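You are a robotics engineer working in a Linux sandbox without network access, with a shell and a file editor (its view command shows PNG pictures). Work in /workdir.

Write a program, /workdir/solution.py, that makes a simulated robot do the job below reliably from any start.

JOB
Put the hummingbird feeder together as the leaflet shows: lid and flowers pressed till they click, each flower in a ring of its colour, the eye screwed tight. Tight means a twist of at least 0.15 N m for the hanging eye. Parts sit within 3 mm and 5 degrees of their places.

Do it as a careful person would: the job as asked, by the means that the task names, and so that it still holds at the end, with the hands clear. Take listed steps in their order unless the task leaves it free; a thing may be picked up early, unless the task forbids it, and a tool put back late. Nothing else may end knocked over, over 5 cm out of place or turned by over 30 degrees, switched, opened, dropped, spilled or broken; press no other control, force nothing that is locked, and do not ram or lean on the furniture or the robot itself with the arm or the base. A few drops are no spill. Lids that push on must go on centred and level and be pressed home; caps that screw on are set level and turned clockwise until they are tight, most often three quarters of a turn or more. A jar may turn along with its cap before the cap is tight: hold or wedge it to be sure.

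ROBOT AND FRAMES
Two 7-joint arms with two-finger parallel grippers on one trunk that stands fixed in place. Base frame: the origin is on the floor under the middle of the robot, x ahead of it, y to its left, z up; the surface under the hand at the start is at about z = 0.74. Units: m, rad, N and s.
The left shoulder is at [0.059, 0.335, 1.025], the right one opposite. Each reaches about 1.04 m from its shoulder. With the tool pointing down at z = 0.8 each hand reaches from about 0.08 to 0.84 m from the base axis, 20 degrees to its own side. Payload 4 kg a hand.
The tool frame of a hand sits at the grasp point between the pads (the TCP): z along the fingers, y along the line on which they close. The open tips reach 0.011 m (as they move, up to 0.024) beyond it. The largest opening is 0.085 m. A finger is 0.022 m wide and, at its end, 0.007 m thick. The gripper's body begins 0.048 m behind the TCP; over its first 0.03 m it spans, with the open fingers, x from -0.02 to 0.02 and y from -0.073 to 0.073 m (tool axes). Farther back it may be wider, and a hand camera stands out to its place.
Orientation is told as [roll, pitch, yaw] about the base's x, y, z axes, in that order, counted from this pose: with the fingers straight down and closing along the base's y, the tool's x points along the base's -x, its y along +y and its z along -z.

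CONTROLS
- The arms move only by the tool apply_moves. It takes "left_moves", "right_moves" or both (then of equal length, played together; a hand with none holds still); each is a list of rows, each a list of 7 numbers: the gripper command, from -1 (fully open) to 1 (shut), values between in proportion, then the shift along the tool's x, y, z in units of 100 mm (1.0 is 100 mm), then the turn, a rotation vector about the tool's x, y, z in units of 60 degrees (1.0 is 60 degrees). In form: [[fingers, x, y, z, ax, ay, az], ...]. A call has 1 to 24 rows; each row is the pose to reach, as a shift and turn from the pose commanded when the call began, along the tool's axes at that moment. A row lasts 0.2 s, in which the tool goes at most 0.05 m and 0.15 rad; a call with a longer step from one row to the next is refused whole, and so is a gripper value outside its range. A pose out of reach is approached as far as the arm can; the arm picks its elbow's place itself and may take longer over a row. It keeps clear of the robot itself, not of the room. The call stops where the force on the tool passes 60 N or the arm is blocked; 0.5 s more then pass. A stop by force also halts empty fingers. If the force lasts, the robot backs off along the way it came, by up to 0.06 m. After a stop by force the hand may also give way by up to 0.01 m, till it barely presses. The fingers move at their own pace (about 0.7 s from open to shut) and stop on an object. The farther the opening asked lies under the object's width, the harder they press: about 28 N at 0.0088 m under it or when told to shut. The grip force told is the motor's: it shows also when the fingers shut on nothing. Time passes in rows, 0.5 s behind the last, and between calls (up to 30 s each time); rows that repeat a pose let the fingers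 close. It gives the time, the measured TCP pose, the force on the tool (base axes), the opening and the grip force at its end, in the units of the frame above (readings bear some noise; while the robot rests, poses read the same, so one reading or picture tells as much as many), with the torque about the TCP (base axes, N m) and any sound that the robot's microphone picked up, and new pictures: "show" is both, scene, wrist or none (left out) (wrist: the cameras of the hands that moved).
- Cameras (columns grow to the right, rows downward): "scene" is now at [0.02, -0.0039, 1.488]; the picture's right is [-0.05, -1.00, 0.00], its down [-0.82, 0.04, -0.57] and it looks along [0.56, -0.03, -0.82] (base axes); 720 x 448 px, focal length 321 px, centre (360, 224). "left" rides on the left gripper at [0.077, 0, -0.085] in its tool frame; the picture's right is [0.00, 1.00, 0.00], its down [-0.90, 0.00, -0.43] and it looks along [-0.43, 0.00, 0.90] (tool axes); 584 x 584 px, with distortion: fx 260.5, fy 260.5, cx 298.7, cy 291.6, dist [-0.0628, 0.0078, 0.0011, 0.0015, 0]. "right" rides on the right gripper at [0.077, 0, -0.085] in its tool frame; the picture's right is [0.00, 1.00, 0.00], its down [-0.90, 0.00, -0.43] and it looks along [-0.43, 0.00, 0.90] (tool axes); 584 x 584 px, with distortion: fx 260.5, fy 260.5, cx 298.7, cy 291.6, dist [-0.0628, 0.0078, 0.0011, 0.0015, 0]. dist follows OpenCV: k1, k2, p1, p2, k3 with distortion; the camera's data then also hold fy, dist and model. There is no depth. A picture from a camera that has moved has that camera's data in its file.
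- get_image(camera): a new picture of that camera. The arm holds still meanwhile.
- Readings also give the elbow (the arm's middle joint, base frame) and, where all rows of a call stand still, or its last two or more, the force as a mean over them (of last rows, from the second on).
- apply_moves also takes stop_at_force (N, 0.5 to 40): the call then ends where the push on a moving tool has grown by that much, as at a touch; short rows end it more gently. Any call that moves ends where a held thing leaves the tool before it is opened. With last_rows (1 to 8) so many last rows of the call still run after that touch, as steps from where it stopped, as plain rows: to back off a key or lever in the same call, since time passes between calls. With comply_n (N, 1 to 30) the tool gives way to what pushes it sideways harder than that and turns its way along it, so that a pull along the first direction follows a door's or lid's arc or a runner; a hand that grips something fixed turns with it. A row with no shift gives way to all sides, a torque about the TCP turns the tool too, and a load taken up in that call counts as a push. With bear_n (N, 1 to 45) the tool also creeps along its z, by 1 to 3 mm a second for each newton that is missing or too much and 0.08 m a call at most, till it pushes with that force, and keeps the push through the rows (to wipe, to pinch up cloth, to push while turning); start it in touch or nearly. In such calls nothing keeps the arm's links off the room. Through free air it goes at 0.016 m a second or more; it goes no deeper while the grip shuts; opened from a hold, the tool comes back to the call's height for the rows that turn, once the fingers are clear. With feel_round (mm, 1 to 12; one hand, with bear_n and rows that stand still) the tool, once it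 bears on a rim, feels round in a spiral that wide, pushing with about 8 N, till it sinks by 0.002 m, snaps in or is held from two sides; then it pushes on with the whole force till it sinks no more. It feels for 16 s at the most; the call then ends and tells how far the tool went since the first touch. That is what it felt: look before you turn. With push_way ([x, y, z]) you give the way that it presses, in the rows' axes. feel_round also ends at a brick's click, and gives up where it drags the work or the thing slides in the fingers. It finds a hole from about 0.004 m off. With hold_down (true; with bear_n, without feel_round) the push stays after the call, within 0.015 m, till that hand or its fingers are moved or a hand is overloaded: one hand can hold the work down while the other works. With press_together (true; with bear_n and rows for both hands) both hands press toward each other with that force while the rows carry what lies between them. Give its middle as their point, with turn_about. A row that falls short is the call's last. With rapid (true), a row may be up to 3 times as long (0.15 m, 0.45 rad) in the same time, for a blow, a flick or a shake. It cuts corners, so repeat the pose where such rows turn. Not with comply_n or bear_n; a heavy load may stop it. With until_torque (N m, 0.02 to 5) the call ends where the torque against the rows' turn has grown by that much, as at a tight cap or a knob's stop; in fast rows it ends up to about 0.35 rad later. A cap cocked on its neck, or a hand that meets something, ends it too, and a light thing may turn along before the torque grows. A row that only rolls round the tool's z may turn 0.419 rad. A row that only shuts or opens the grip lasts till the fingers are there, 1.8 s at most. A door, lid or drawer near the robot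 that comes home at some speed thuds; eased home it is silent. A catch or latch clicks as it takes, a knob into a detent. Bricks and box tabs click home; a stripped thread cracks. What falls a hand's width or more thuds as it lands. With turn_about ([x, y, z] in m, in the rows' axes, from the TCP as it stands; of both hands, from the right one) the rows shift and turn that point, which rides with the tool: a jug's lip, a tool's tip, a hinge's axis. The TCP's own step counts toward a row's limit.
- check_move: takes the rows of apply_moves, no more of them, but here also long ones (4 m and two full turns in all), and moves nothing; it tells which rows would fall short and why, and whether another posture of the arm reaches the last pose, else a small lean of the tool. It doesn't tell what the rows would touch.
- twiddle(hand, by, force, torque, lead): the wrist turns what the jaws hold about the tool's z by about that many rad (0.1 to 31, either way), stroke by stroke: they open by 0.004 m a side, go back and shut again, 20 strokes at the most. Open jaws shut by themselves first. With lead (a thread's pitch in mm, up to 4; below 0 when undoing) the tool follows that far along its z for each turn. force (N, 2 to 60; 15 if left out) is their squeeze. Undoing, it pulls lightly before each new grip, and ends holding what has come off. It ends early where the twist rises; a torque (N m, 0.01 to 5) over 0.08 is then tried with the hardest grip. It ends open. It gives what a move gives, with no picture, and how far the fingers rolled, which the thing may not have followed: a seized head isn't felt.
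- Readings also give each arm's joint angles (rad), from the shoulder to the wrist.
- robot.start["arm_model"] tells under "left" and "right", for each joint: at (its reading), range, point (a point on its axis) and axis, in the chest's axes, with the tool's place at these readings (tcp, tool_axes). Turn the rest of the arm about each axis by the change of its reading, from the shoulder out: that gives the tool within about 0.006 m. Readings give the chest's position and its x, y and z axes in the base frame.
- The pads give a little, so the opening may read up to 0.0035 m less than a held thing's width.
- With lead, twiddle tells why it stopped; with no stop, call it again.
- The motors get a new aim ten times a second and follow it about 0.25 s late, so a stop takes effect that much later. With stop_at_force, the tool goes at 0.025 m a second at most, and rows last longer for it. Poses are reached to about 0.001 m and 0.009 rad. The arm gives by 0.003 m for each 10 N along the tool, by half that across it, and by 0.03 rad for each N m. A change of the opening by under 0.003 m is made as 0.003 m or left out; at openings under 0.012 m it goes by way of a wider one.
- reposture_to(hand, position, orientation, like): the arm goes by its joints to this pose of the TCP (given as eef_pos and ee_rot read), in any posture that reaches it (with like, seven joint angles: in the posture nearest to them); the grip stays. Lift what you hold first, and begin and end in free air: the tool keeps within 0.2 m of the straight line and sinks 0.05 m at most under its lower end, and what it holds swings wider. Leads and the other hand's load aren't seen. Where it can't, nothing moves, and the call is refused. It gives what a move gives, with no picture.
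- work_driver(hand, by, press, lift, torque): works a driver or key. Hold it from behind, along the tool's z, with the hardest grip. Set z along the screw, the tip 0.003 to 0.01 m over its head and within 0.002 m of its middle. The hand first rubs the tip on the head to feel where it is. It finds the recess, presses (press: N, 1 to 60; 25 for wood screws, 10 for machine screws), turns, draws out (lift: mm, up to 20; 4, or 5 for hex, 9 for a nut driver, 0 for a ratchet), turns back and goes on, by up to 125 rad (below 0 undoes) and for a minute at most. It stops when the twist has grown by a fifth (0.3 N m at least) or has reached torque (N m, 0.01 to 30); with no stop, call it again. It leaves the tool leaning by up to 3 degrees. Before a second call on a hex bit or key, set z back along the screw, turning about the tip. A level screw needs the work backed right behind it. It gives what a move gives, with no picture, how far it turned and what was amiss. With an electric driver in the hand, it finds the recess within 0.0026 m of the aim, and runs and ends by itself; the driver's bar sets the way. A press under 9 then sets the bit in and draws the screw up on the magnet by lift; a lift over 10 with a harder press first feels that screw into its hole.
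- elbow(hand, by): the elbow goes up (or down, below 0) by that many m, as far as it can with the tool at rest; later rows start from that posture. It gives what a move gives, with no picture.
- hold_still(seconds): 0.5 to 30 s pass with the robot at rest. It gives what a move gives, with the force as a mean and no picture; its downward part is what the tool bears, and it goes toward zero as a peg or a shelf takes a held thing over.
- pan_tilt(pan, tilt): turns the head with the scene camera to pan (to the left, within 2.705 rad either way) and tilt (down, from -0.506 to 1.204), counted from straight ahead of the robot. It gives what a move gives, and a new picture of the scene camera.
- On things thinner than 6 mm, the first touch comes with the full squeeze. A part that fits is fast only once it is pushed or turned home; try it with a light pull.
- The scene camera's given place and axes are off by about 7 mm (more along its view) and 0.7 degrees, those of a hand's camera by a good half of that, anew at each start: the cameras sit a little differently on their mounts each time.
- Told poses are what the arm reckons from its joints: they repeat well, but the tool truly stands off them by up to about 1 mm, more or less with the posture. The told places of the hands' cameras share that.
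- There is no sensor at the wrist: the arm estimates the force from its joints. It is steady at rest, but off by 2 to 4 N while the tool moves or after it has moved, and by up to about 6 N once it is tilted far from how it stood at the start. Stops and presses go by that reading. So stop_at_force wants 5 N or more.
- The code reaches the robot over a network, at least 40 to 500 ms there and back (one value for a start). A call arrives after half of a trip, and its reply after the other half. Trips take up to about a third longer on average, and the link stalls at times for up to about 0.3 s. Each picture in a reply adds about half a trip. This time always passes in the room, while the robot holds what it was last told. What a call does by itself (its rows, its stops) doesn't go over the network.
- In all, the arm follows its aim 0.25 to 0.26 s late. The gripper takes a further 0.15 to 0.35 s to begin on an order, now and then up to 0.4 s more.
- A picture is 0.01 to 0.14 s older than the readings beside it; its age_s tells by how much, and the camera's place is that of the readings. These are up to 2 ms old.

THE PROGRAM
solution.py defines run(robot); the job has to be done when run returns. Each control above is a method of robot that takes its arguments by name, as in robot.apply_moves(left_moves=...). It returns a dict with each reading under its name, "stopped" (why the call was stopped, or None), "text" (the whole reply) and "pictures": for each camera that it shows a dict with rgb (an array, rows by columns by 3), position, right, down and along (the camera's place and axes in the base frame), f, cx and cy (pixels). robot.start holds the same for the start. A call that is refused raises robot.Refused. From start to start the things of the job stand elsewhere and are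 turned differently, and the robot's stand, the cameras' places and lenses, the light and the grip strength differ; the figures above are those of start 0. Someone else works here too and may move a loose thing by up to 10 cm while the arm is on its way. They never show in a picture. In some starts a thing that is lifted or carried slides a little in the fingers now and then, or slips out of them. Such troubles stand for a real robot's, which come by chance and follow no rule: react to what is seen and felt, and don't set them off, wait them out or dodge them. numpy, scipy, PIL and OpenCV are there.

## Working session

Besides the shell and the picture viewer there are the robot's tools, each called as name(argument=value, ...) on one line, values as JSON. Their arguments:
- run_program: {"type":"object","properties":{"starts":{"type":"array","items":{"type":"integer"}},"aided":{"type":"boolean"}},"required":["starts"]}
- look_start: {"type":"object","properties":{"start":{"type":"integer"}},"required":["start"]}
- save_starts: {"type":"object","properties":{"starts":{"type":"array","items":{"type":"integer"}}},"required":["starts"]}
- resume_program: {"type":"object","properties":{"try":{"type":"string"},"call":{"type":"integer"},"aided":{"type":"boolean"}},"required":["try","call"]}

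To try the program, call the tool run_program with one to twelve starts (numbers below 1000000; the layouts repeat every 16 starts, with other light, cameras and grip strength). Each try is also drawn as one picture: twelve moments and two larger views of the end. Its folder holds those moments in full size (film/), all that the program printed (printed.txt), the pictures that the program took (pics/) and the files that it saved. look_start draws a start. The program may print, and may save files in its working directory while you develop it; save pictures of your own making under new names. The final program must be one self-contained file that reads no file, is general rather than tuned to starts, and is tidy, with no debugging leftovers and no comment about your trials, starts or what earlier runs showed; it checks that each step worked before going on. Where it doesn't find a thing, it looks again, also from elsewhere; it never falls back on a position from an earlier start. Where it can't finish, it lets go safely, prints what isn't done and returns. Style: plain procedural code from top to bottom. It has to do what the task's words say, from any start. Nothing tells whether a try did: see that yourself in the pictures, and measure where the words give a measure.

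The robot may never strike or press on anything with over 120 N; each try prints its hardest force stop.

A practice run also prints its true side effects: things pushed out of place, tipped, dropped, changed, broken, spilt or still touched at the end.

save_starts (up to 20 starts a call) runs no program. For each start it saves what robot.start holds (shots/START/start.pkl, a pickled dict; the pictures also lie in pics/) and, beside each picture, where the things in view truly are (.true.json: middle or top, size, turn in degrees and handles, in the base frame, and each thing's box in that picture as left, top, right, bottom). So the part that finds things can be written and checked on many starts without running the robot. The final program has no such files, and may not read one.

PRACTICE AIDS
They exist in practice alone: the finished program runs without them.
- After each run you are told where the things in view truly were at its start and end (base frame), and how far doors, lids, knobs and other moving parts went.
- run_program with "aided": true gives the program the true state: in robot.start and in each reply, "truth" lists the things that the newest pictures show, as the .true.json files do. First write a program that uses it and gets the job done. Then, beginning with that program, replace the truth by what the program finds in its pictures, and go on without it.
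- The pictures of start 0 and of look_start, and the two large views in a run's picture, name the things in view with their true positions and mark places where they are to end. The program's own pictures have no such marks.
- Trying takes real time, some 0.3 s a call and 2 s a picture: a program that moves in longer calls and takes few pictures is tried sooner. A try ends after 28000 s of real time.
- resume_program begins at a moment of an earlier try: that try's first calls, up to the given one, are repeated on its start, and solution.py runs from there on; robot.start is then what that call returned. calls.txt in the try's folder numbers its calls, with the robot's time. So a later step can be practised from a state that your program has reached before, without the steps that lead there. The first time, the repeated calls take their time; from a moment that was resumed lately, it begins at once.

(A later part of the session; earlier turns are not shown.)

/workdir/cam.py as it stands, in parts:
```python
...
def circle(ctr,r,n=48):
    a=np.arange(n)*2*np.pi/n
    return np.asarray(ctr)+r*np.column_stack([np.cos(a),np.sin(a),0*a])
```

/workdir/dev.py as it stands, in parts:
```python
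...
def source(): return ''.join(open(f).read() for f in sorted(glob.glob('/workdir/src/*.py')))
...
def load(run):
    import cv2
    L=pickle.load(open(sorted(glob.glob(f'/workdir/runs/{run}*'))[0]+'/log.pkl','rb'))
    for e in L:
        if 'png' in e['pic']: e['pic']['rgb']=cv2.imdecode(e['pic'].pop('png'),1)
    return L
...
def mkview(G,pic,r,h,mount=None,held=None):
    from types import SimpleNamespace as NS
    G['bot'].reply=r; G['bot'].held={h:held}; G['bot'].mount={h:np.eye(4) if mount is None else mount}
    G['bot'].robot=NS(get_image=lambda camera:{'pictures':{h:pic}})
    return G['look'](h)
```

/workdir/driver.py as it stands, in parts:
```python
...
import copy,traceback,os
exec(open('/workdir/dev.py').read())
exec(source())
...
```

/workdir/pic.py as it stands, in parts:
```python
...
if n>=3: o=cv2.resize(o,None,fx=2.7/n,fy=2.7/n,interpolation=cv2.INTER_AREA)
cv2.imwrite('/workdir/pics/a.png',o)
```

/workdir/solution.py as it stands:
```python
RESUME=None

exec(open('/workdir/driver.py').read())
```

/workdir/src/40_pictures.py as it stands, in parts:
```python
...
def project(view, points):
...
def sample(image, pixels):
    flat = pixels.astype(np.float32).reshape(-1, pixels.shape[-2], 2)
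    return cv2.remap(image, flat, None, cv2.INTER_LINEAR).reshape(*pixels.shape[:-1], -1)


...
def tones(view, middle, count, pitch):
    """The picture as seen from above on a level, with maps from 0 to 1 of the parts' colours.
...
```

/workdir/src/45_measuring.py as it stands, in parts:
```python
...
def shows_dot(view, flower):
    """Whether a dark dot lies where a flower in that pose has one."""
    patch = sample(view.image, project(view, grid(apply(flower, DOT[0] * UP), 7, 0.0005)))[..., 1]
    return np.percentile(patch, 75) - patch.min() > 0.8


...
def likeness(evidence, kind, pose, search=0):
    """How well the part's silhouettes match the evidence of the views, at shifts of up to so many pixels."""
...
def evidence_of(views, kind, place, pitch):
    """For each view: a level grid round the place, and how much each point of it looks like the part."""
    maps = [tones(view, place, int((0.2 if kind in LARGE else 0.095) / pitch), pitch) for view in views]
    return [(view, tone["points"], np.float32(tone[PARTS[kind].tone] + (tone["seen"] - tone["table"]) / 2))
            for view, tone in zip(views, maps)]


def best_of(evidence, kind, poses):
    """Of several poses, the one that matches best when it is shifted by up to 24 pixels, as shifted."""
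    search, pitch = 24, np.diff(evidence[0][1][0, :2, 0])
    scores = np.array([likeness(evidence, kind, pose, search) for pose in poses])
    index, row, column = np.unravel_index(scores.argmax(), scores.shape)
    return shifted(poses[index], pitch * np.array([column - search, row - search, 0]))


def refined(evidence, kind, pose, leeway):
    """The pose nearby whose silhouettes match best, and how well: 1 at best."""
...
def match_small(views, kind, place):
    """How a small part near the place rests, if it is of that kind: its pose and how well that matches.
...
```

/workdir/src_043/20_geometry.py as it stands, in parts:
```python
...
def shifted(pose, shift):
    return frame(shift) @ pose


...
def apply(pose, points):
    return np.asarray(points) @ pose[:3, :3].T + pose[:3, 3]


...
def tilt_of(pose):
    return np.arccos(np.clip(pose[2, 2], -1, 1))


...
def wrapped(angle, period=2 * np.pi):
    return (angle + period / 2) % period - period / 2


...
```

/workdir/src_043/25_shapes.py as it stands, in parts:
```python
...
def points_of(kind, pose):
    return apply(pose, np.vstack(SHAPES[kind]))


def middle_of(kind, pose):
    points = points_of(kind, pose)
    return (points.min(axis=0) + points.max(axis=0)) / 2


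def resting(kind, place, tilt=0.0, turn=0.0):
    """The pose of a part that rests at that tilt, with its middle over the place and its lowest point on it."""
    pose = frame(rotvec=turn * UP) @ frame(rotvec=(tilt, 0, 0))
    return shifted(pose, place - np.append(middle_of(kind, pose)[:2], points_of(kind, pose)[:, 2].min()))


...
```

```bash
cd /workdir && grep -n "Trouble" -B14 runs/047_start229/log.txt | cut -c1-220 | head -120
```

```text
43-  aim left b14 l20 lid at [0.456 0.046 0.778] tilt 0 turn -60
44-    #201 391.5 apply l p [0.4011, 0.043, 0.8066] F [-1.4, -0.6, 0.5] w 0.026 40.0 {'stop_at_force': 7} stopped in row 6 (left hand): FORCE 
45-  lower above 0.8
46-    #202 392.9 apply l p [0.4014, 0.0429, 0.8056] F [-1.7, -1.4, -1.5] w 0.026 39.4 {'stop_at_force': 18} stopped in row 4 (left hand): FORCE {'heard': 'snap'}
47-    #203 394.4 apply l p [0.4011, 0.043, 0.8056] F [-2.4, -1.9, -0.9] w 0.026 39.7 {'stop_at_force': 18} stopped in row 4 (left hand): FORCE 
48-  on feeder yellow flower at [0.406 0.046 0.777] tilt 0 turn 0 001010
49-The yellow flower is in place.
50-== #212 t=414 yellow flower
51-     match yellow flower 0.997 tilt 0 z 0.7418
52-     match white flower 0.907 tilt 0 z 0.7419
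53-     match eye 0.860 tilt 0 z 0.7532
54-  examine True yellow flower at [0.796 0.369 0.752] tilt 0 turn 0
55-  pick left b0 l20  0.025
56-  again yellow flower at [0.796 0.369 0.752] tilt 0 turn 0
57:Trouble: the left hand didn't get the yellow flower.
58-== #230 t=447 yellow flower
59-  survey  [('perch', 0.56, -0.2), ('white ', 0.76, -0.06), ('moat', 0.77, -0.24), ('white ', 0.76, 0.15), ('white ', 0.61, 0.1), ('eye', 0.64, -0.02), ('spacer', 0.58, -0.01), ('yellow', 0.78, 0.29)]
60-  on feeder False 001010
61-     match yellow flower 0.854 tilt 53 z 0.7436
62-     match white flower 0.672 tilt 53 z 0.7400
63-     match eye 0.781 tilt 0 z 0.7464
64-  examine True yellow flower at [0.79  0.292 0.75 ] tilt 53 turn -87
65-  pick left b2 l53  0.025
66-  again yellow flower at [0.791 0.292 0.75 ] tilt 53 turn -87
67:Trouble: the left hand didn't get the yellow flower.
68-== #278 t=555 yellow flower
69-  survey  [('perch', 0.56, -0.2), ('white ', 0.76, -0.06), ('moat', 0.78, -0.24), ('white ', 0.76, 0.15), ('white ', 0.61, 0.1), ('eye', 0.64, -0.02), ('spacer', 0.58, -0.01), ('yellow', 0.78, 0.29)]
70-  on feeder False 001010
71-     match yellow flower 0.846 tilt 53 z 0.7400
72-     match white flower 0.649 tilt 53 z 0.7400
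73-     match eye 0.778 tilt 0 z 0.7449
74-  examine True yellow flower at [0.79  0.295 0.75 ] tilt 53 turn -87
75-  pick left b2 l52  0.025
76-  again yellow flower at [0.79  0.294 0.75 ] tilt 53 turn -87
77:Trouble: the left hand didn't get the yellow flower.
78-== #324 t=660 yellow flower
79-  survey  [('perch', 0.56, -0.2), ('white ', 0.76, -0.06), ('moat', 0.77, -0.24), ('white ', 0.76, 0.14), ('white ', 0.61, 0.1), ('eye', 0.64, -0.02), ('spacer', 0.58, -0.01), ('yellow', 0.78, 0.3)]
80-  on feeder False 001010
81-     match yellow flower 0.843 tilt 53 z 0.7400
82-     match white flower 0.647 tilt 53 z 0.7400
83-     match eye 0.780 tilt 0 z 0.7459
84-  examine True yellow flower at [0.79  0.297 0.75 ] tilt 53 turn -86
85-  pick left b3 l53  0.025
86-  again yellow flower at [0.79  0.296 0.75 ] tilt 53 turn -86
87:Trouble: the left hand didn't get the yellow flower.
88-== #372 t=766 yellow flower
89-  survey  [('perch', 0.56, -0.2), ('white ', 0.76, -0.06), ('moat', 0.77, -0.24), ('white ', 0.76, 0.15), ('white ', 0.61, 0.1), ('eye', 0.64, -0.02), ('spacer', 0.58, -0.01), ('yellow', 0.78, 0.3)]
90-  on feeder False 001010
91-     match yellow flower 0.852 tilt 53 z 0.7438
92-     match white flower 0.662 tilt 53 z 0.7400
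93-     match eye 0.784 tilt 0 z 0.7466
94-  examine True yellow flower at [0.789 0.297 0.75 ] tilt 53 turn -88
95-  pick left b1 l20 ROUGH 0.027
96-  width 0.0161
97:Trouble: the yellow flower lay awkwardly.
```

```bash
cd /workdir && grep -n "Trouble" -B8 runs/047_start231/log.txt | cut -c1-200 | head -80
```

```text
23-     match yellow flower 0.974 tilt 0 z 0.7405
24-     match white flower 0.935 tilt 0 z 0.7404
25-     match eye 0.861 tilt 0 z 0.7400
26-  examine True yellow flower at [0.519 0.114 0.752] tilt 0 turn 0
27-  pick right b0 l38  0.025
28-  again yellow flower at [0.519 0.115 0.752] tilt 0 turn 0
29-  width 0.0256
30-    #153 302.6 apply r p [0.5082, 0.1152, 0.9215] F [0.2, 2.2, -0.5] w 0.0 31.6  stopped in row 4 (right hand): the held thing left the tool 
31:Trouble: the yellow flower slipped out of the right hand.
--
146-  on feeder perch at [ 0.556 -0.038  0.784] tilt 0 turn 59 111111
147-The perch is in place.
148-== #507 t=911 spacer
149-     match spacer 0.724 tilt 90 z 0.7400
150-  examine True spacer at [ 0.763 -0.143  0.749] tilt 90 turn 93
151-  pick right b-177 l-17  0.018
152-  again spacer at [ 0.764 -0.143  0.749] tilt 90 turn 93
153-  width 0.0176
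154:Trouble: the left hand didn't get the spacer.
--
156-      REFUSED reposture_to it found no way there; nothing moved {'position': [0.42, 0.02, 1.0], 'like': [0.21, 0.61, -0.71, 1.33, 0.09, 1.31, -1.63]} [-0.065, 0.56, -1.154, 1.979, 1.676, 0.806, 2.
157-     CARRY FAILED right False [ 0.5368 -0.0047  1.0129] [0.4114 0.0204 0.92  ] b-108 l-35 b-59 l-17 [-0.065, 0.56, -1.154, 1.979, 1.676, 0.806, 2.112]
158-      REFUSED reposture_to it found no way there; nothing moved {'position': [0.41, 0.02, 1.0], 'like': [0.14, 0.56, -0.77, 1.45, 0.1, 1.18, -1.89]} [-0.065, 0.56, -1.154, 1.979, 1.676, 0.806, 2.1
159-     CARRY FAILED right False [ 0.5368 -0.0047  1.0129] [0.4197 0.0287 0.92  ] b-108 l-35 b-30 l-17 [-0.065, 0.56, -1.154, 1.979, 1.676, 0.806, 2.112]
160-      REFUSED reposture_to it found no way there; nothing moved {'position': [0.42, 0.03, 1.0], 'like': [0.29, 0.67, -0.66, 1.22, 0.1, 1.43, -1.38]} [-0.065, 0.56, -1.154, 1.979, 1.676, 0.806, 2.1
161-     CARRY FAILED right False [ 0.5368 -0.0047  1.0129] [0.4219 0.0342 0.92  ] b-108 l-35 b-15 l-17 [-0.065, 0.56, -1.154, 1.979, 1.676, 0.806, 2.112]
162-      REFUSED reposture_to it found no way there; nothing moved {'position': [0.42, 0.03, 1.0], 'like': [0.37, 0.72, -0.61, 1.1, 0.12, 1.55, -1.15]} [-0.065, 0.56, -1.154, 1.979, 1.676, 0.806, 2.1
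163-    #544 985.2 apply r p [0.4203, -0.2001, 0.9996] F [-0.5, 1.3, 2.2] w 0.0 29.5  stopped in row 7 (right hand): the held thing left the tool {'heard': 'thud'}
164:Trouble: the spacer slipped out of the right hand.
--
172-  examine False spacer at [ 0.497 -0.436  0.758] tilt 0 turn 0
173-     match spacer 0.673 tilt 90 z 0.7400
174-  examine False spacer at [ 0.565 -0.169  0.758] tilt 0 turn 0
175-  survey {'wide': False} [('eye', 0.73, -0.25), ('moat', 0.69, 0.03), ('spacer', 0.56, -0.15)]
176-  survey {'wide': True} [('spacer', 0.57, -0.17), ('eye', 0.73, -0.25), ('moat', 0.69, 0.04)]
177-  SHIFT 94
178-  askew 0.2
179-  PINCH [ 0.5556 -0.0383  0.852 ] 0.007
180:Trouble: no spacer is to be seen.
--
183-  askew -0.3
184-  on feeder False 111111
185-     match spacer 0.868 tilt 90 z 0.7400
186-  examine True spacer at [ 0.565 -0.153  0.749] tilt 90 turn 118
187-  pick right b-151 l0  0.018
188-  again spacer at [ 0.565 -0.156  0.749] tilt 90 turn 118
189-  width 0.0169
190-    #716 1350.9 apply r p [0.5421, -0.1397, 0.9504] F [1.3, 2.0, 0.9] w 0.0 32.1  stopped in row 7 (right hand): the held thing left the tool {'heard': 'thud'}
191:Trouble: the spacer slipped out of the right hand.
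```

```bash
cd /workdir && sed -n 215,232p runs/047_start229/calls.txt | cut -c1-260; ls runs/047_start229 | head -30; ls runs/047_start229/pics | sed -n 30,75p | tr '\n' ' '; cat dev.py
```

```text
215 423.9 s apply_moves
216 424.1 s get_image
217 425.9 s apply_moves
218 426.0 s get_image
219 430.7 s apply_moves
220 432.4 s reposture_to
221 433.9 s apply_moves
222 435.5 s apply_moves
223 437.0 s apply_moves
224 437.1 s get_image
225 438.4 s apply_moves
226 439.5 s apply_moves
227 442.0 s apply_moves
228 443.6 s apply_moves
229 445.3 s apply_moves
230 447.0 s apply_moves
231 448.3 s apply_moves
232 454.5 s reposture_to
calls.txt
film
film.png
log.pkl
log.txt
pics
printed.txt
solution.py
state_0.pkl
state_172.pkl
state_212.pkl
state_230.pkl
state_278.pkl
state_324.pkl
state_372.pkl
state_428.pkl
state_510.pkl
state_548.pkl
state_588.pkl
state_633.pkl
state_678.pkl
state_714.pkl
state_755.pkl
state_96.pkl
trace.pkl
058_left.png 062_left.json 062_left.png 067_left.json 067_left.png 072_left.json 072_left.png 074_left.json 074_left.png 079_left.json 079_left.png 081_left.json 081_left.png 088_left.json 088_left.png 095_left.json 095_left.png 101_left.json 101_left.png 117_left.json 117_left.png 119_left.json 119_left.png 127_right.json 127_right.png 131_right.json 131_right.png 135_right.json 135_right.png 139_right.json 139_right.png 143_right.json 143_right.png 148_right.json 148_right.png 151_right.json 151_right.png 155_right.json 155_right.png 163_left.json 163_left.png 165_left.json 165_left.png 172_left.json 172_left.png 179_left.json import glob,pickle,time,json,os
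import numpy as np
np.set_printoptions(precision=4,suppress=True,linewidth=170)
def source(): return ''.join(open(f).read() for f in sorted(glob.glob('/workdir/src/*.py')))
class Proxy:
    def __init__(s,robot,verbose=1):
        s._r=robot; s.start=robot.start; s.Refused=robot.Refused; s.log=[]; s.trace=[]; s.last=robot.start; s.verbose=verbose; s.n=0; s.tag=''; s.extra=lambda h:{}
    def __getattr__(s,name):
        f=getattr(s._r,name)
        def g(**kw):
            s.n+=1
            try: r=f(**kw)
            except s.Refused as e:
                s.n-=1; print('      REFUSED',name,str(e)[:300],{k:np.round(v,2).tolist() for k,v in kw.items() if k in('position','like')},s.last.get(str(kw.get('hand'))+'_joint angles')); raise
            if 'left_eef_pos' in r: s.last=r; s.trace.append((s.n,name,s.tag,{k:v for k,v in r.items() if k.endswith(('elbow','angles','eef_pos','ee_rot'))}))
            for c,p in (r.get('pictures') or {}).items():
                s.log.append(dict(n=s.n,tag=s.tag,h=c,pic=p,r={k:v for k,v in s.last.items() if k not in('pictures','text','arm_model','truth')},truth=r.get('truth'),**s.extra(c)))
            if name!='get_image' and name!='check_move':
                h=kw.get('hand') or ('left' if 'left_moves' in kw else 'right')
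                extra={k:v for k,v in r.items() if k not in s.start and 'joints allow' not in k and 'mean force' not in k and k not in('pictures','truth') and not k.startswith('stopped') and 'still pressing' not in k and 'hardest press' not in k and 'stops so far' not in k}
                if s.verbose>1 or (s.verbose and (r['stopped'] or extra)):
                    opt={k:v for k,v in kw.items() if k in('stop_at_force','bear_n','feel_round','until_torque')}
                    print(f"    #{s.n} {r['clock']:.1f} {name[:5]} {h[0]} p",r[h+'_eef_pos'],'F',r[h+'_ft_force'],'w',r[h+'_gripper_width'],r[h+'_grasp_force'],opt or '',(r['stopped'] or '').replace('the force on the tool changed by as much as was asked','FORCE').split('; the commanded')[0][:130],extra or '')
            return r
        return g
    def save(s):
        import cv2
        for e in s.log:
            if 'rgb' in e['pic']:
                p=dict(e['pic']); p['png']=cv2.imencode('.png',p.pop('rgb'))[1]; e['pic']=p
        pickle.dump(s.log,open('log.pkl','wb')); pickle.dump(s.trace,open('trace.pkl','wb'))
def load(run):
    import cv2
    L=pickle.load(open(sorted(glob.glob(f'/workdir/runs/{run}*'))[0]+'/log.pkl','rb'))
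    for e in L:
        if 'png' in e['pic']: e['pic']['rgb']=cv2.imdecode(e['pic'].pop('png'),1)
    return L
NAMES={'feeder dish':'dish','red feeder lid':'lid','yellow feeder flower':'yellow flower','white feeder flower':'white flower','perch ring':'perch','spacer tube':'spacer','ant moat':'moat','hanging eye':'eye'}
def mkview(G,pic,r,h,mount=None,held=None):
    from types import SimpleNamespace as NS
    G['bot'].reply=r; G['bot'].held={h:held}; G['bot'].mount={h:np.eye(4) if mount is None else mount}
    G['bot'].robot=NS(get_image=lambda camera:{'pictures':{h:pic}})
    return G['look'](h)
```

```bash
cd /workdir && cat > /tmp/v.py <<'E'
exec(open('/workdir/dev.py').read())
import cv2,sys
L=load('047_start229')
print([(e['n'],e['tag']) for e in L if 212<e['n']<430 and e['tag']!='survey'])
sel=[e for e in L if 212<e['n']<430 and e['tag'].startswith(('again','examine'))]
ims=[]
for e in sel[:12]:
    im=e['pic']['rgb'][:,:,::-1].copy()
    im=cv2.resize(im,(400,400)); cv2.putText(im,f"{e['n']} {e['tag']}",(5,20),0,0.6,(0,0,255),2); ims.append(im)
while len(ims)%4: ims.append(np.zeros_like(ims[0]))
cv2.imwrite('/workdir/pics/a.png',np.vstack([np.hstack(ims[i:i+4]) for i in range(0,len(ims),4)]))
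E
python3 /tmp/v.py
```

```text
[(216, 'examine yellow flower'), (218, 'examine yellow flower'), (224, 'again yellow flower'), (257, 'confirm yellow flower'), (259, 'confirm yellow flower'), (263, 'examine yellow flower'), (265, 'examine yellow flower'), (271, 'again yellow flower'), (305, 'confirm yellow flower'), (307, 'confirm yellow flower'), (311, 'examine yellow flower'), (313, 'examine yellow flower'), (319, 'again yellow flower'), (351, 'confirm yellow flower'), (353, 'confirm yellow flower'), (357, 'examine yellow flower'), (359, 'examine yellow flower'), (365, 'again yellow flower'), (399, 'confirm yellow flower'), (401, 'confirm yellow flower'), (405, 'examine yellow flower'), (407, 'examine yellow flower')]
```

View /workdir/pics/a.png

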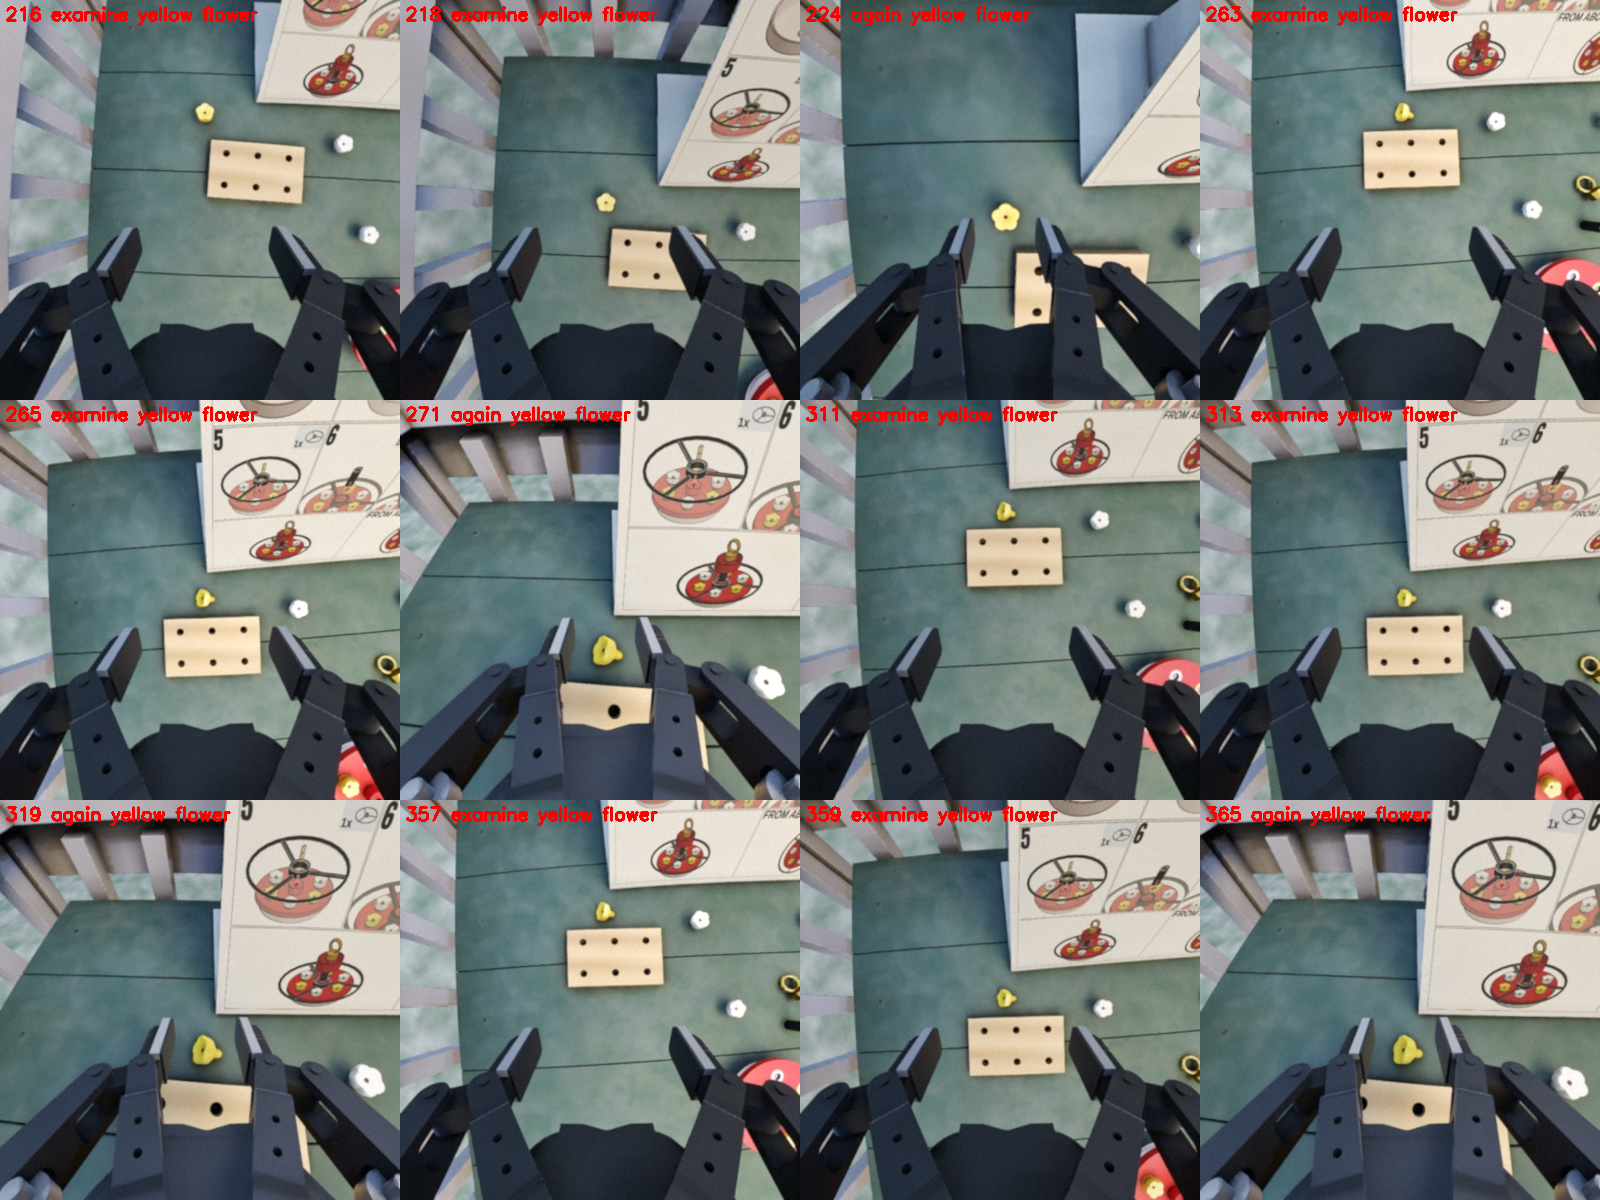

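```bash
cd /workdir && cat > /tmp/v.py <<'E'
exec(open('/workdir/dev.py').read())
exec(source())
import cv2,sys
G=globals()
L=load('047_start229')
sel=[e for e in L if e['n'] in (263,265,271,311,313,319,405,407)]
ims=[]
for e in sel:
    v=mkview(G,e['pic'],e['r'],e['h'],e['mount'])
    p=project(v,np.array([0.79,0.295,0.75])).astype(int)
    im=e['pic']['rgb'][p[1]-35:p[1]+35,p[0]-35:p[0]+35,::-1].copy()
    im=cv2.resize(im,(350,350),interpolation=cv2.INTER_CUBIC); cv2.putText(im,f"{e['n']} {e['tag']}",(5,20),0,0.6,(0,0,255),2); ims.append(im)
while len(ims)%4: ims.append(np.zeros_like(ims[0]))
cv2.imwrite('/workdir/pics/a.png',np.vstack([np.hstack(ims[i:i+4]) for i in range(0,len(ims),4)]))
# all fits
for a,b in ((265,263),(313,311),(359,357)):
    views=[mkview(G,e['pic'],e['r'],e['h'],e['mount']) for n in (a,b) for e in L if e['n']==n]
    kind='yellow flower'; place=np.array([0.79,0.295,0.75])
    rough, fine = (evidence_of(views, kind, np.append(place[:2], TABLE + 0.016), pitch) for pitch in (0.001, 0.0005))
    for tilt in (0,53,70,90,110,127,180):
        round_only = tilt % 180 == 0 and kind != "eye"
        poses = [resting(kind, np.append(place[:2], TABLE + height), np.radians(tilt), turn)
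                 for turn, height in product([0] if round_only else ALL_ROUND, (0, 0.012, 0.024, 0.036))]
        leeway = np.array([0.002, 0.002, 0.004, 0, 0, 0 if round_only else 0.12])
        pose, score = refined(fine, kind, best_of(rough, kind, poses), leeway)
        above = points_of(kind, pose)[:, 2].min() - TABLE
        p2,s2=refined(fine, kind, shifted(pose, -above * UP), leeway * [1, 1, 0, 1, 1, 1])
        print(tilt,round(score,3),round(above,4),round(s2,3),pose[:3,2].round(2),shows_dot(views[0],pose))
    print()
E
python3 /tmp/v.py
```

```text
0 0.839 -0.0061 0.818 [0. 0. 1.] True
53 0.855 0.0036 0.848 [-0.8  -0.04  0.6 ] True
70 0.839 0.0091 0.814 [-0.9  -0.25  0.34] True
90 0.775 0.0052 0.765 [-1.   -0.06  0.  ] True
110 0.82 -0.0001 0.82 [ 0.46  0.82 -0.34] True
127 0.844 0.0012 0.845 [ 0.56 -0.57 -0.6 ] True
180 0.854 0.0123 0.804 [ 0. -0. -1.] True

0 0.836 -0.0073 0.804 [0. 0. 1.] True
53 0.851 0.0024 0.847 [-0.8  -0.04  0.6 ] True
70 0.837 0.0072 0.815 [-0.91 -0.23  0.34] True
90 0.775 0.0048 0.765 [-0.98 -0.19  0.  ] True
110 0.809 0.0 0.811 [ 0.47  0.81 -0.34] True
127 0.836 0.0003 0.837 [ 0.54 -0.59 -0.6 ] True
180 0.853 0.0109 0.804 [ 0. -0. -1.] True

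0 0.833 -0.0068 0.803 [0. 0. 1.] True
53 0.848 0.004 0.843 [-0.78 -0.17  0.6 ] True
70 0.835 0.008 0.811 [-0.91 -0.22  0.34] True
90 0.772 0.0057 0.762 [-0.97 -0.24  0.  ] True
110 0.809 -0.0004 0.809 [ 0.46  0.82 -0.34] True
127 0.833 -0.0015 0.833 [ 0.56 -0.57 -0.6 ] True
180 0.849 0.012 0.802 [ 0. -0. -1.] True
```

View /workdir/pics/a.png

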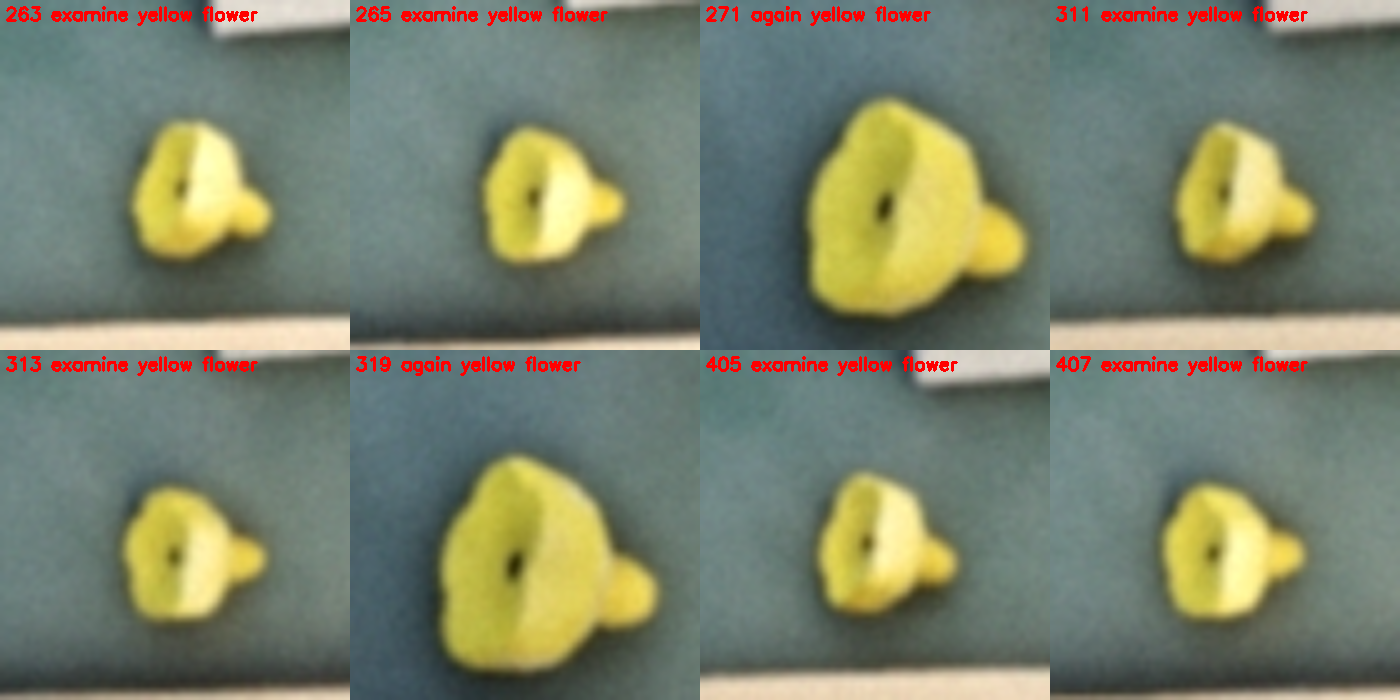

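```bash
cd /workdir && cat > /tmp/v.py <<'E'
exec(open('/workdir/dev.py').read())
exec(source())
import cv2,sys
G=globals()
L=load('047_start229')
for a,b in ((265,263),):
    views=[mkview(G,e['pic'],e['r'],e['h'],e['mount']) for n in (a,b) for e in L if e['n']==n]
    kind='yellow flower'; place=np.array([0.79,0.295,0.75])
    rough, fine = (evidence_of(views, kind, np.append(place[:2], TABLE + 0.016), pitch) for pitch in (0.001, 0.0005))
    for turn in ALL_ROUND:
        poses = [resting(kind, np.append(place[:2], TABLE + height), np.radians(53), turn) for height in (0,)]
        leeway = np.array([0.002, 0.002, 0.004, 0, 0, 0.12])
        p=best_of(rough, kind, poses)
        pose, score = refined(fine, kind, p, leeway)
        print(round(np.degrees(turn)),round(float(likeness(rough,kind,p).max()),3),round(score,3),pose[:3,2].round(2),middle_of(kind,pose).round(4),shows_dot(views[0],pose))
    ims=[]
    for v,pts,sh in fine:
        ims.append(np.hstack([sample(v.image,project(v,pts))[...,2::-1]*50+128,np.dstack([sh*160]*3)]))
    cv2.imwrite('/workdir/pics/a.png',np.vstack(ims))
E
python3 /tmp/v.py
```

```text
0 0.81 0.806 [-0.02 -0.8   0.6 ] [0.7848 0.2941 0.7563] True
15 0.813 0.813 [ 0.25 -0.76  0.6 ] [0.7851 0.2926 0.7585] True
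30 0.817 0.816 [ 0.39 -0.7   0.6 ] [0.7858 0.2919 0.7583] True
45 0.803 0.812 [ 0.49 -0.63  0.6 ] [0.7855 0.2908 0.7597] True
60 0.776 0.816 [ 0.37 -0.71  0.6 ] [0.7857 0.2919 0.7591] True
75 0.755 0.814 [ 0.43 -0.67  0.6 ] [0.7858 0.2916 0.758 ] True
90 0.734 0.739 [0.79 0.1  0.6 ] [0.7827 0.2928 0.7616] True
105 0.745 0.841 [-0.02  0.8   0.6 ] [0.7844 0.2903 0.7565] True
120 0.755 0.841 [0.09 0.79 0.6 ] [0.7839 0.2912 0.7587] True
135 0.79 0.841 [0.15 0.79 0.6 ] [0.7842 0.2912 0.7583] True
150 0.82 0.839 [0.16 0.78 0.6 ] [0.784  0.2915 0.7595] True
165 0.849 0.84 [0.15 0.78 0.6 ] [0.7838 0.2912 0.7589] True
180 0.85 0.842 [-0.01  0.8   0.6 ] [0.7845 0.2904 0.7566] True
195 0.844 0.842 [-0.08  0.79  0.6 ] [0.7841 0.2898 0.7568] True
210 0.818 0.812 [-0.41  0.69  0.6 ] [0.7838 0.2911 0.7561] True
225 0.82 0.818 [-0.6   0.53  0.6 ] [0.7839 0.2928 0.7582] True
240 0.829 0.831 [-0.7   0.38  0.6 ] [0.7855 0.2925 0.7578] True
255 0.847 0.845 [-0.78  0.18  0.6 ] [0.7862 0.2923 0.7573] True
270 0.864 0.855 [-0.8  -0.04  0.6 ] [0.7864 0.2922 0.7576] True
285 0.856 0.856 [-0.77 -0.2   0.6 ] [0.7858 0.2922 0.7585] True
300 0.843 0.849 [-0.7  -0.38  0.6 ] [0.7847 0.2922 0.7586] True
315 0.821 0.855 [-0.77 -0.2   0.6 ] [0.7862 0.292  0.7578] True
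330 0.809 0.809 [-0.42 -0.68  0.6 ] [0.7829 0.2934 0.7578] True
345 0.809 0.806 [-0.21 -0.77  0.6 ] [0.7841 0.2943 0.7564] True[ WARN:0@3.549] global loadsave.cpp:1063 imwrite_ Unsupported depth image for selected encoder is fallbacked to CV_8U.
```

View /workdir/pics/a.png

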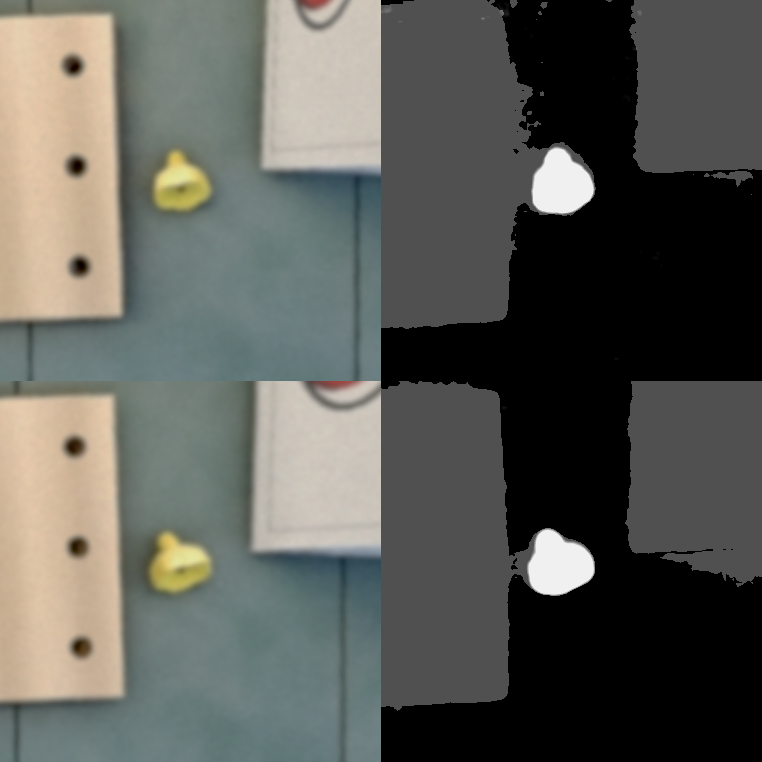

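```bash
cd /workdir && cat cases.py t_match.py; grep -h "examine True .* flower" runs/*/log.txt | grep -v "tilt 0 " | wc -l; grep -l "examine True .* flower .* tilt [1-9]" runs/*/log.txt | tr '\n' ' '; du -sh runs; df -h . | tail -1
```

```text
# cases.py "common code" RUN:CALL[:code] ... -> a stub that picks the saved state by the clock at the resumed call
import sys,re
C={}
for a in sys.argv[2:]:
    run,call,*code=a.split(':',2)
    t=[float(l.split()[1]) for l in open(f'/workdir/runs/{run}/calls.txt') if l.split()[0]==call][0]
    C[t]=(f'/workdir/runs/{run}/state_{call}.pkl',int(call),code[0] if code else '')
open('/workdir/solution.py','w').write(f'''CASES={C!r}
def run(robot):
    G=globals(); t=min(CASES,key=lambda t:abs(t-robot.start.get('clock',-1)))
    G['RESUME'],G['CALL'],code=CASES[t]
    exec({sys.argv[1]!r},G); exec(code,G)
    exec(open('/workdir/driver.py').read(),G)
    G['run'](robot)
''')
print(list(C))
import sys
exec(open('dev.py').read()); exec(source())
G=globals()
L=load(sys.argv[1])
for i,e in enumerate(L[:-1]):
    if e['tag'].startswith(('examine','confirm')) and L[i+1]['tag']==e['tag'] and L[i+1]['n']==e['n']+2:
        V=[mkview(G,x['pic'],x['r'],x['h'],x['mount']) for x in (L[i+1],e)]
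        for t in L[i+1]['truth']:
            k=NAMES.get(t['name']); c=np.array(t['centre'])
            if k and k not in LARGE and norm((c-V[0].pose[:3,3])[:2])<float(sys.argv[2]) and c[2]<0.77:
                s=f"{i} {k:14s} t{t['tilt']:3d} off {norm((c-V[0].pose[:3,3])[:2]):.2f}"
                for kk in [x for x in PARTS if family(x)==family(k)]:
                    p,sc=match_small(V,kk,c+[.005,-.004,0])
                    m=apply(p,np.array([0,0,np.vstack(SHAPES[kk])[:,2].max()/2]))
                    s+=f" | {kk[:5]} {sc:.3f} t{np.degrees(tilt_of(p)):.0f} {((m-c)*1000).round(1)}"
                print(s)
94
runs/038_start0/log.txt runs/038_start1/log.txt runs/038_start11/log.txt runs/038_start2/log.txt runs/038_start3/log.txt runs/038_start4/log.txt runs/038_start5/log.txt runs/038_start6/log.txt runs/038_start7/log.txt runs/038_start8/log.txt runs/038_start9/log.txt runs/039_start0/log.txt runs/040_start1/log.txt runs/041_start0/log.txt runs/041_start1/log.txt runs/041_start10/log.txt runs/041_start11/log.txt runs/041_start2/log.txt runs/041_start3/log.txt runs/041_start4/log.txt runs/041_start5/log.txt runs/041_start6/log.txt runs/041_start7/log.txt runs/041_start8/log.txt runs/041_start9/log.txt runs/042_start10/log.txt runs/042_start11/log.txt runs/042_start4/log.txt runs/042_start5/log.txt runs/042_start7/log.txt runs/043_start1/log.txt runs/044_start12/log.txt runs/044_start15/log.txt runs/044_start6/log.txt runs/045_start1/log.txt runs/045_start5/log.txt runs/045_start9/log.txt runs/046_start10/log.txt runs/047_start221/log.txt runs/047_start222/log.txt runs/047_start229/log.txt runs/047_start231/log.txt 17G	runs
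/dev/vda        252G   20G   63G  24% /
```

```bash
cd /workdir && cat > t_fl_data.py <<'E'
exec(open('dev.py').read())
import re,cv2
out=[]
for d in sorted(glob.glob('runs/0[34]*')):
    if not os.path.exists(d+'/log.txt') or not os.path.exists(d+'/log.pkl'): continue
    ex=[(m.group(1),np.array(m.group(2).split(),float),int(m.group(3)),int(m.group(4))) for m in re.finditer(r'examine True (\w+ flower|eye) at \[([^\]]*)\] tilt (\d+) turn (-?\d+)',open(d+'/log.txt').read())]
    if not any(e[2]>0 and e[0]!='eye' for e in ex): continue
    L=pickle.load(open(d+'/log.pkl','rb'))
    pairs=[(L[i+1],L[i]) for i in range(len(L)-1) if L[i]['tag'].startswith('examine') and L[i+1]['tag']==L[i]['tag'] and L[i+1]['n']-L[i]['n'] in (2,3)]
    j=0
    for kind,c,tilt,turn in ex:
        for k in range(j,len(pairs)):
            a,b=pairs[k]
            if np.linalg.norm(np.array(a['pic']['position'][:2])-c[:2])<0.025 and ('flower' in a['tag'] or 'eye' in a['tag']):
                j=k+1
                out.append(dict(run=d[5:],kind=kind,c=c,tilt=tilt,turn=turn,views=[{q:e[q] for q in ('pic','r','h','mount','n')} for e in (a,b)])); break
pickle.dump(out,open('/tmp/fl.pkl','wb'))
from collections import Counter
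print(Counter((o['kind'],o['tilt']) for o in out))
E
python3 t_fl_data.py
```

```text
Counter({('yellow flower', 0): 124, ('white flower', 0): 113, ('eye', 108): 32, ('yellow flower', 53): 29, ('yellow flower', 180): 28, ('white flower', 53): 25, ('white flower', 180): 10, ('eye', 0): 4, ('white flower', 90): 1, ('yellow flower', 90): 1})
```

```bash
cd /workdir && cat > t_fl.py <<'E'
exec(open('dev.py').read()); exec(source())
import sys
G=globals()
D=pickle.load(open('/tmp/fl.pkl','rb'))
def views_of(o):
    V=[]
    for e in o['views']:
        p=dict(e['pic']); p['rgb']=cv2.imdecode(p['png'],1); v=mkview(G,p,e['r'],e['h'],e['mount']); v.rgb=p['rgb']; V.append(v)
    return V
def tile(V,kind,pose,text,S=130):
    v=V[0]; c=project(v,middle_of(kind,pose)); z=S/44
    M=np.array([[z,0,S/2-z*c[0]],[0,z,S/2-z*c[1]]])
    im=cv2.warpAffine(v.rgb[:,:,::-1].copy(),M,(S,S),flags=cv2.INTER_CUBIC)
    P=lambda q:tuple(int(x) for x in M@np.append(project(v,apply(pose,q)),1))
    cv2.line(im,P(0*UP),P(0.0215*UP),(0,0,255),1); cv2.circle(im,P(0.0215*UP),2,(255,0,0),-1)
    cv2.putText(im,text,(2,12),0,0.4,(255,255,255),1); return im
def sheet(ims,n=12,f='pics/a.png'):
    ims=list(ims)
    while len(ims)%n: ims.append(np.zeros_like(ims[0]))
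    cv2.imwrite(f,np.vstack([np.hstack(ims[i:i+n]) for i in range(0,len(ims),n)]))
if __name__=='__main__':
    ims=[]
    for i,o in enumerate(D):
        if o['kind']!='eye' and o['tilt']>0:
            V=views_of(o); p,s=match_small(V,o['kind'],o['c'])
            ims.append(tile(V,o['kind'],p,f"{i} t{np.degrees(tilt_of(p)):.0f} {s:.2f}"))
    sheet(ims)
E
time python3 t_fl.py
```

```text
real	1m12.485s
user	1m12.201s
sys	0m0.546s
```

View /workdir/pics/a.png

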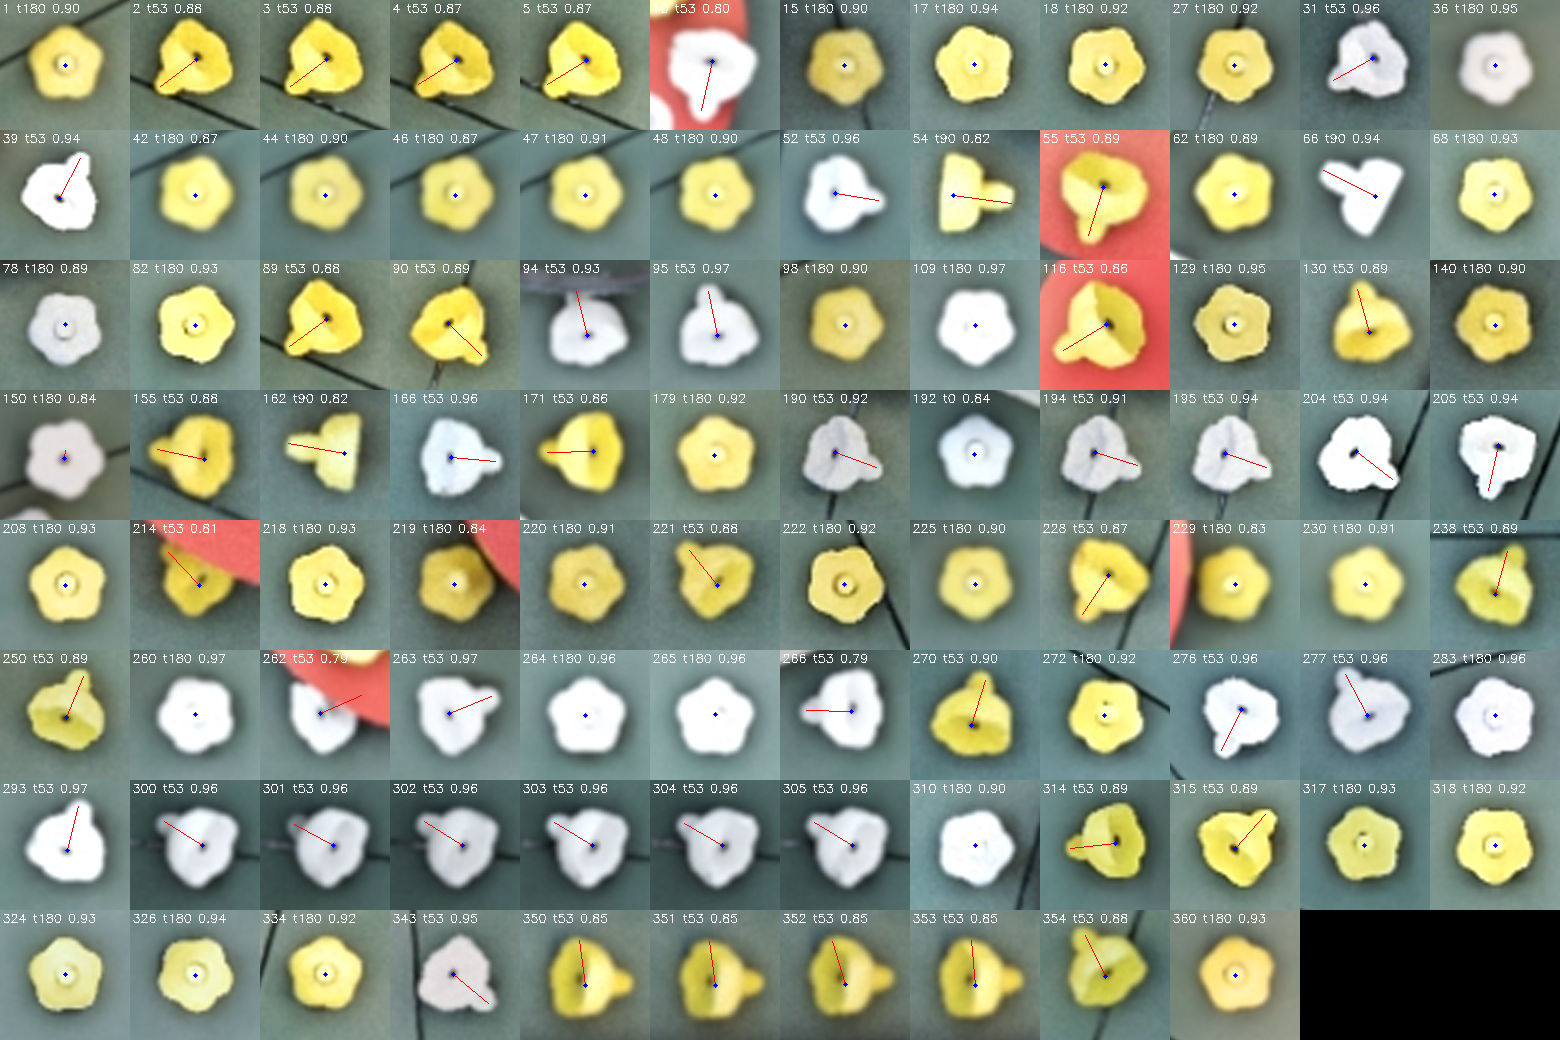

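```bash
cd /workdir && cat > t_fl2.py <<'E'
__name__='x'
exec(open('t_fl.py').read())
old=evidence_of
def make(mode):
    def ev(views, kind, place, pitch):
        maps = [tones(view, place, int((0.2 if kind in LARGE else 0.095) / pitch), pitch) for view in views]
        out=[]
        for view,t in zip(views,maps):
            tone=t[PARTS[kind].tone]
            if kind=='yellow flower':
                if mode==1: tone=np.clip(t['hue']/max(np.percentile(t['hue'][tone>0.5],75) if (tone>.5).any() else 0,0.3),0,1)*t['seen']
                if mode==2: tone=np.clip(t['hue'],0,1)*t['seen']
                if mode==3: tone=tone*np.clip(t['hue']/0.8,0,1)
                if mode==4: tone=tone*np.clip(t['hue'],0,1.5)
            out.append((view,t['points'],np.float32(tone+(t['seen']-t['table'])/2*(mode!=5))))
        return out
    return ev
sel=[i for i,o in enumerate(D) if o['kind']=='yellow flower' and o['tilt']==53 and i not in (3,4,5,352,353)]
for mode in map(int,sys.argv[1:]):
    evidence_of=make(mode); res=[]
    for i in sel:
        o=D[i]; V=views_of(o); kind=o['kind']; place=o['c']
        rough=evidence_of(V, kind, np.append(place[:2], TABLE + 0.016), 0.001)
        turn0=np.radians(o['turn'] if i<350 or i>353 else 180)
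        sc=[]
        for turn in ALL_ROUND:
            sc.append(max(likeness(rough,kind,resting(kind,np.append(place[:2],TABLE+h),np.radians(53),turn0+turn),10).max() for h in (0,.012,.024,.036)))
        sc=np.array(sc); near=np.abs(wrapped(ALL_ROUND))<0.6
        res.append((sc[near].max(),sc[near].max()-sc[~near].max()))
    res=np.array(res); print(mode,res[:,0].mean().round(3),(res[:,1]*1000).round().astype(int))
print([round(float(np.percentile((lambda t:t['hue'][t['yellow']>.5])(tones(views_of(D[i])[0],np.append(D[i]['c'][:2],.756),20,.001)),75)),2) for i in sel])
E
python3 t_fl2.py 0 1 2 & python3 t_fl2.py 3 4 5; wait
```

```text
3 0.916 [43 13 19 13 10 20 54 42 52 39 41 31 13 16 21 38 28 38 42 27 21  5  6 35]
4 0.913 [44 12 15  9  5 18 46 43 50 31 33 29 16 13 20 35 22 30 36 26 19  7  5 29]
5 0.908 [39 25 23 24 17 33 66 40 48 60 36 24  5 20 17 30 32 44 42 20 19  5  2 31]
[1.41, 1.38, 1.02, 1.06, 1.15, 1.0, 1.35, 1.57, 1.51, 1.23, 1.22, 1.2, 1.42, 1.27, 1.1, 1.38, 1.34, 1.04, 1.42, 1.34, 1.45, 1.22, 1.14, 1.2]
0 0.888 [ 24  23  27  21  15  29  63  26  39  52  34  14  -1  19  14  16  29  33  39  11  17 -14 -12  29]
1 0.908 [35 12 15  8  6 17 47 36 42 36 34 27 11 14 19 29 20 28 35 23 17  0 -1 29]
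2 0.911 [39 12 15  9  7 17 51 39 46 36 37 27 13 15 19 32 23 30 38 23 19  2  0 32]
[1.41, 1.38, 1.02, 1.06, 1.15, 1.0, 1.35, 1.57, 1.51, 1.23, 1.22, 1.2, 1.42, 1.27, 1.1, 1.38, 1.34, 1.04, 1.42, 1.34, 1.45, 1.22, 1.14, 1.2]
```

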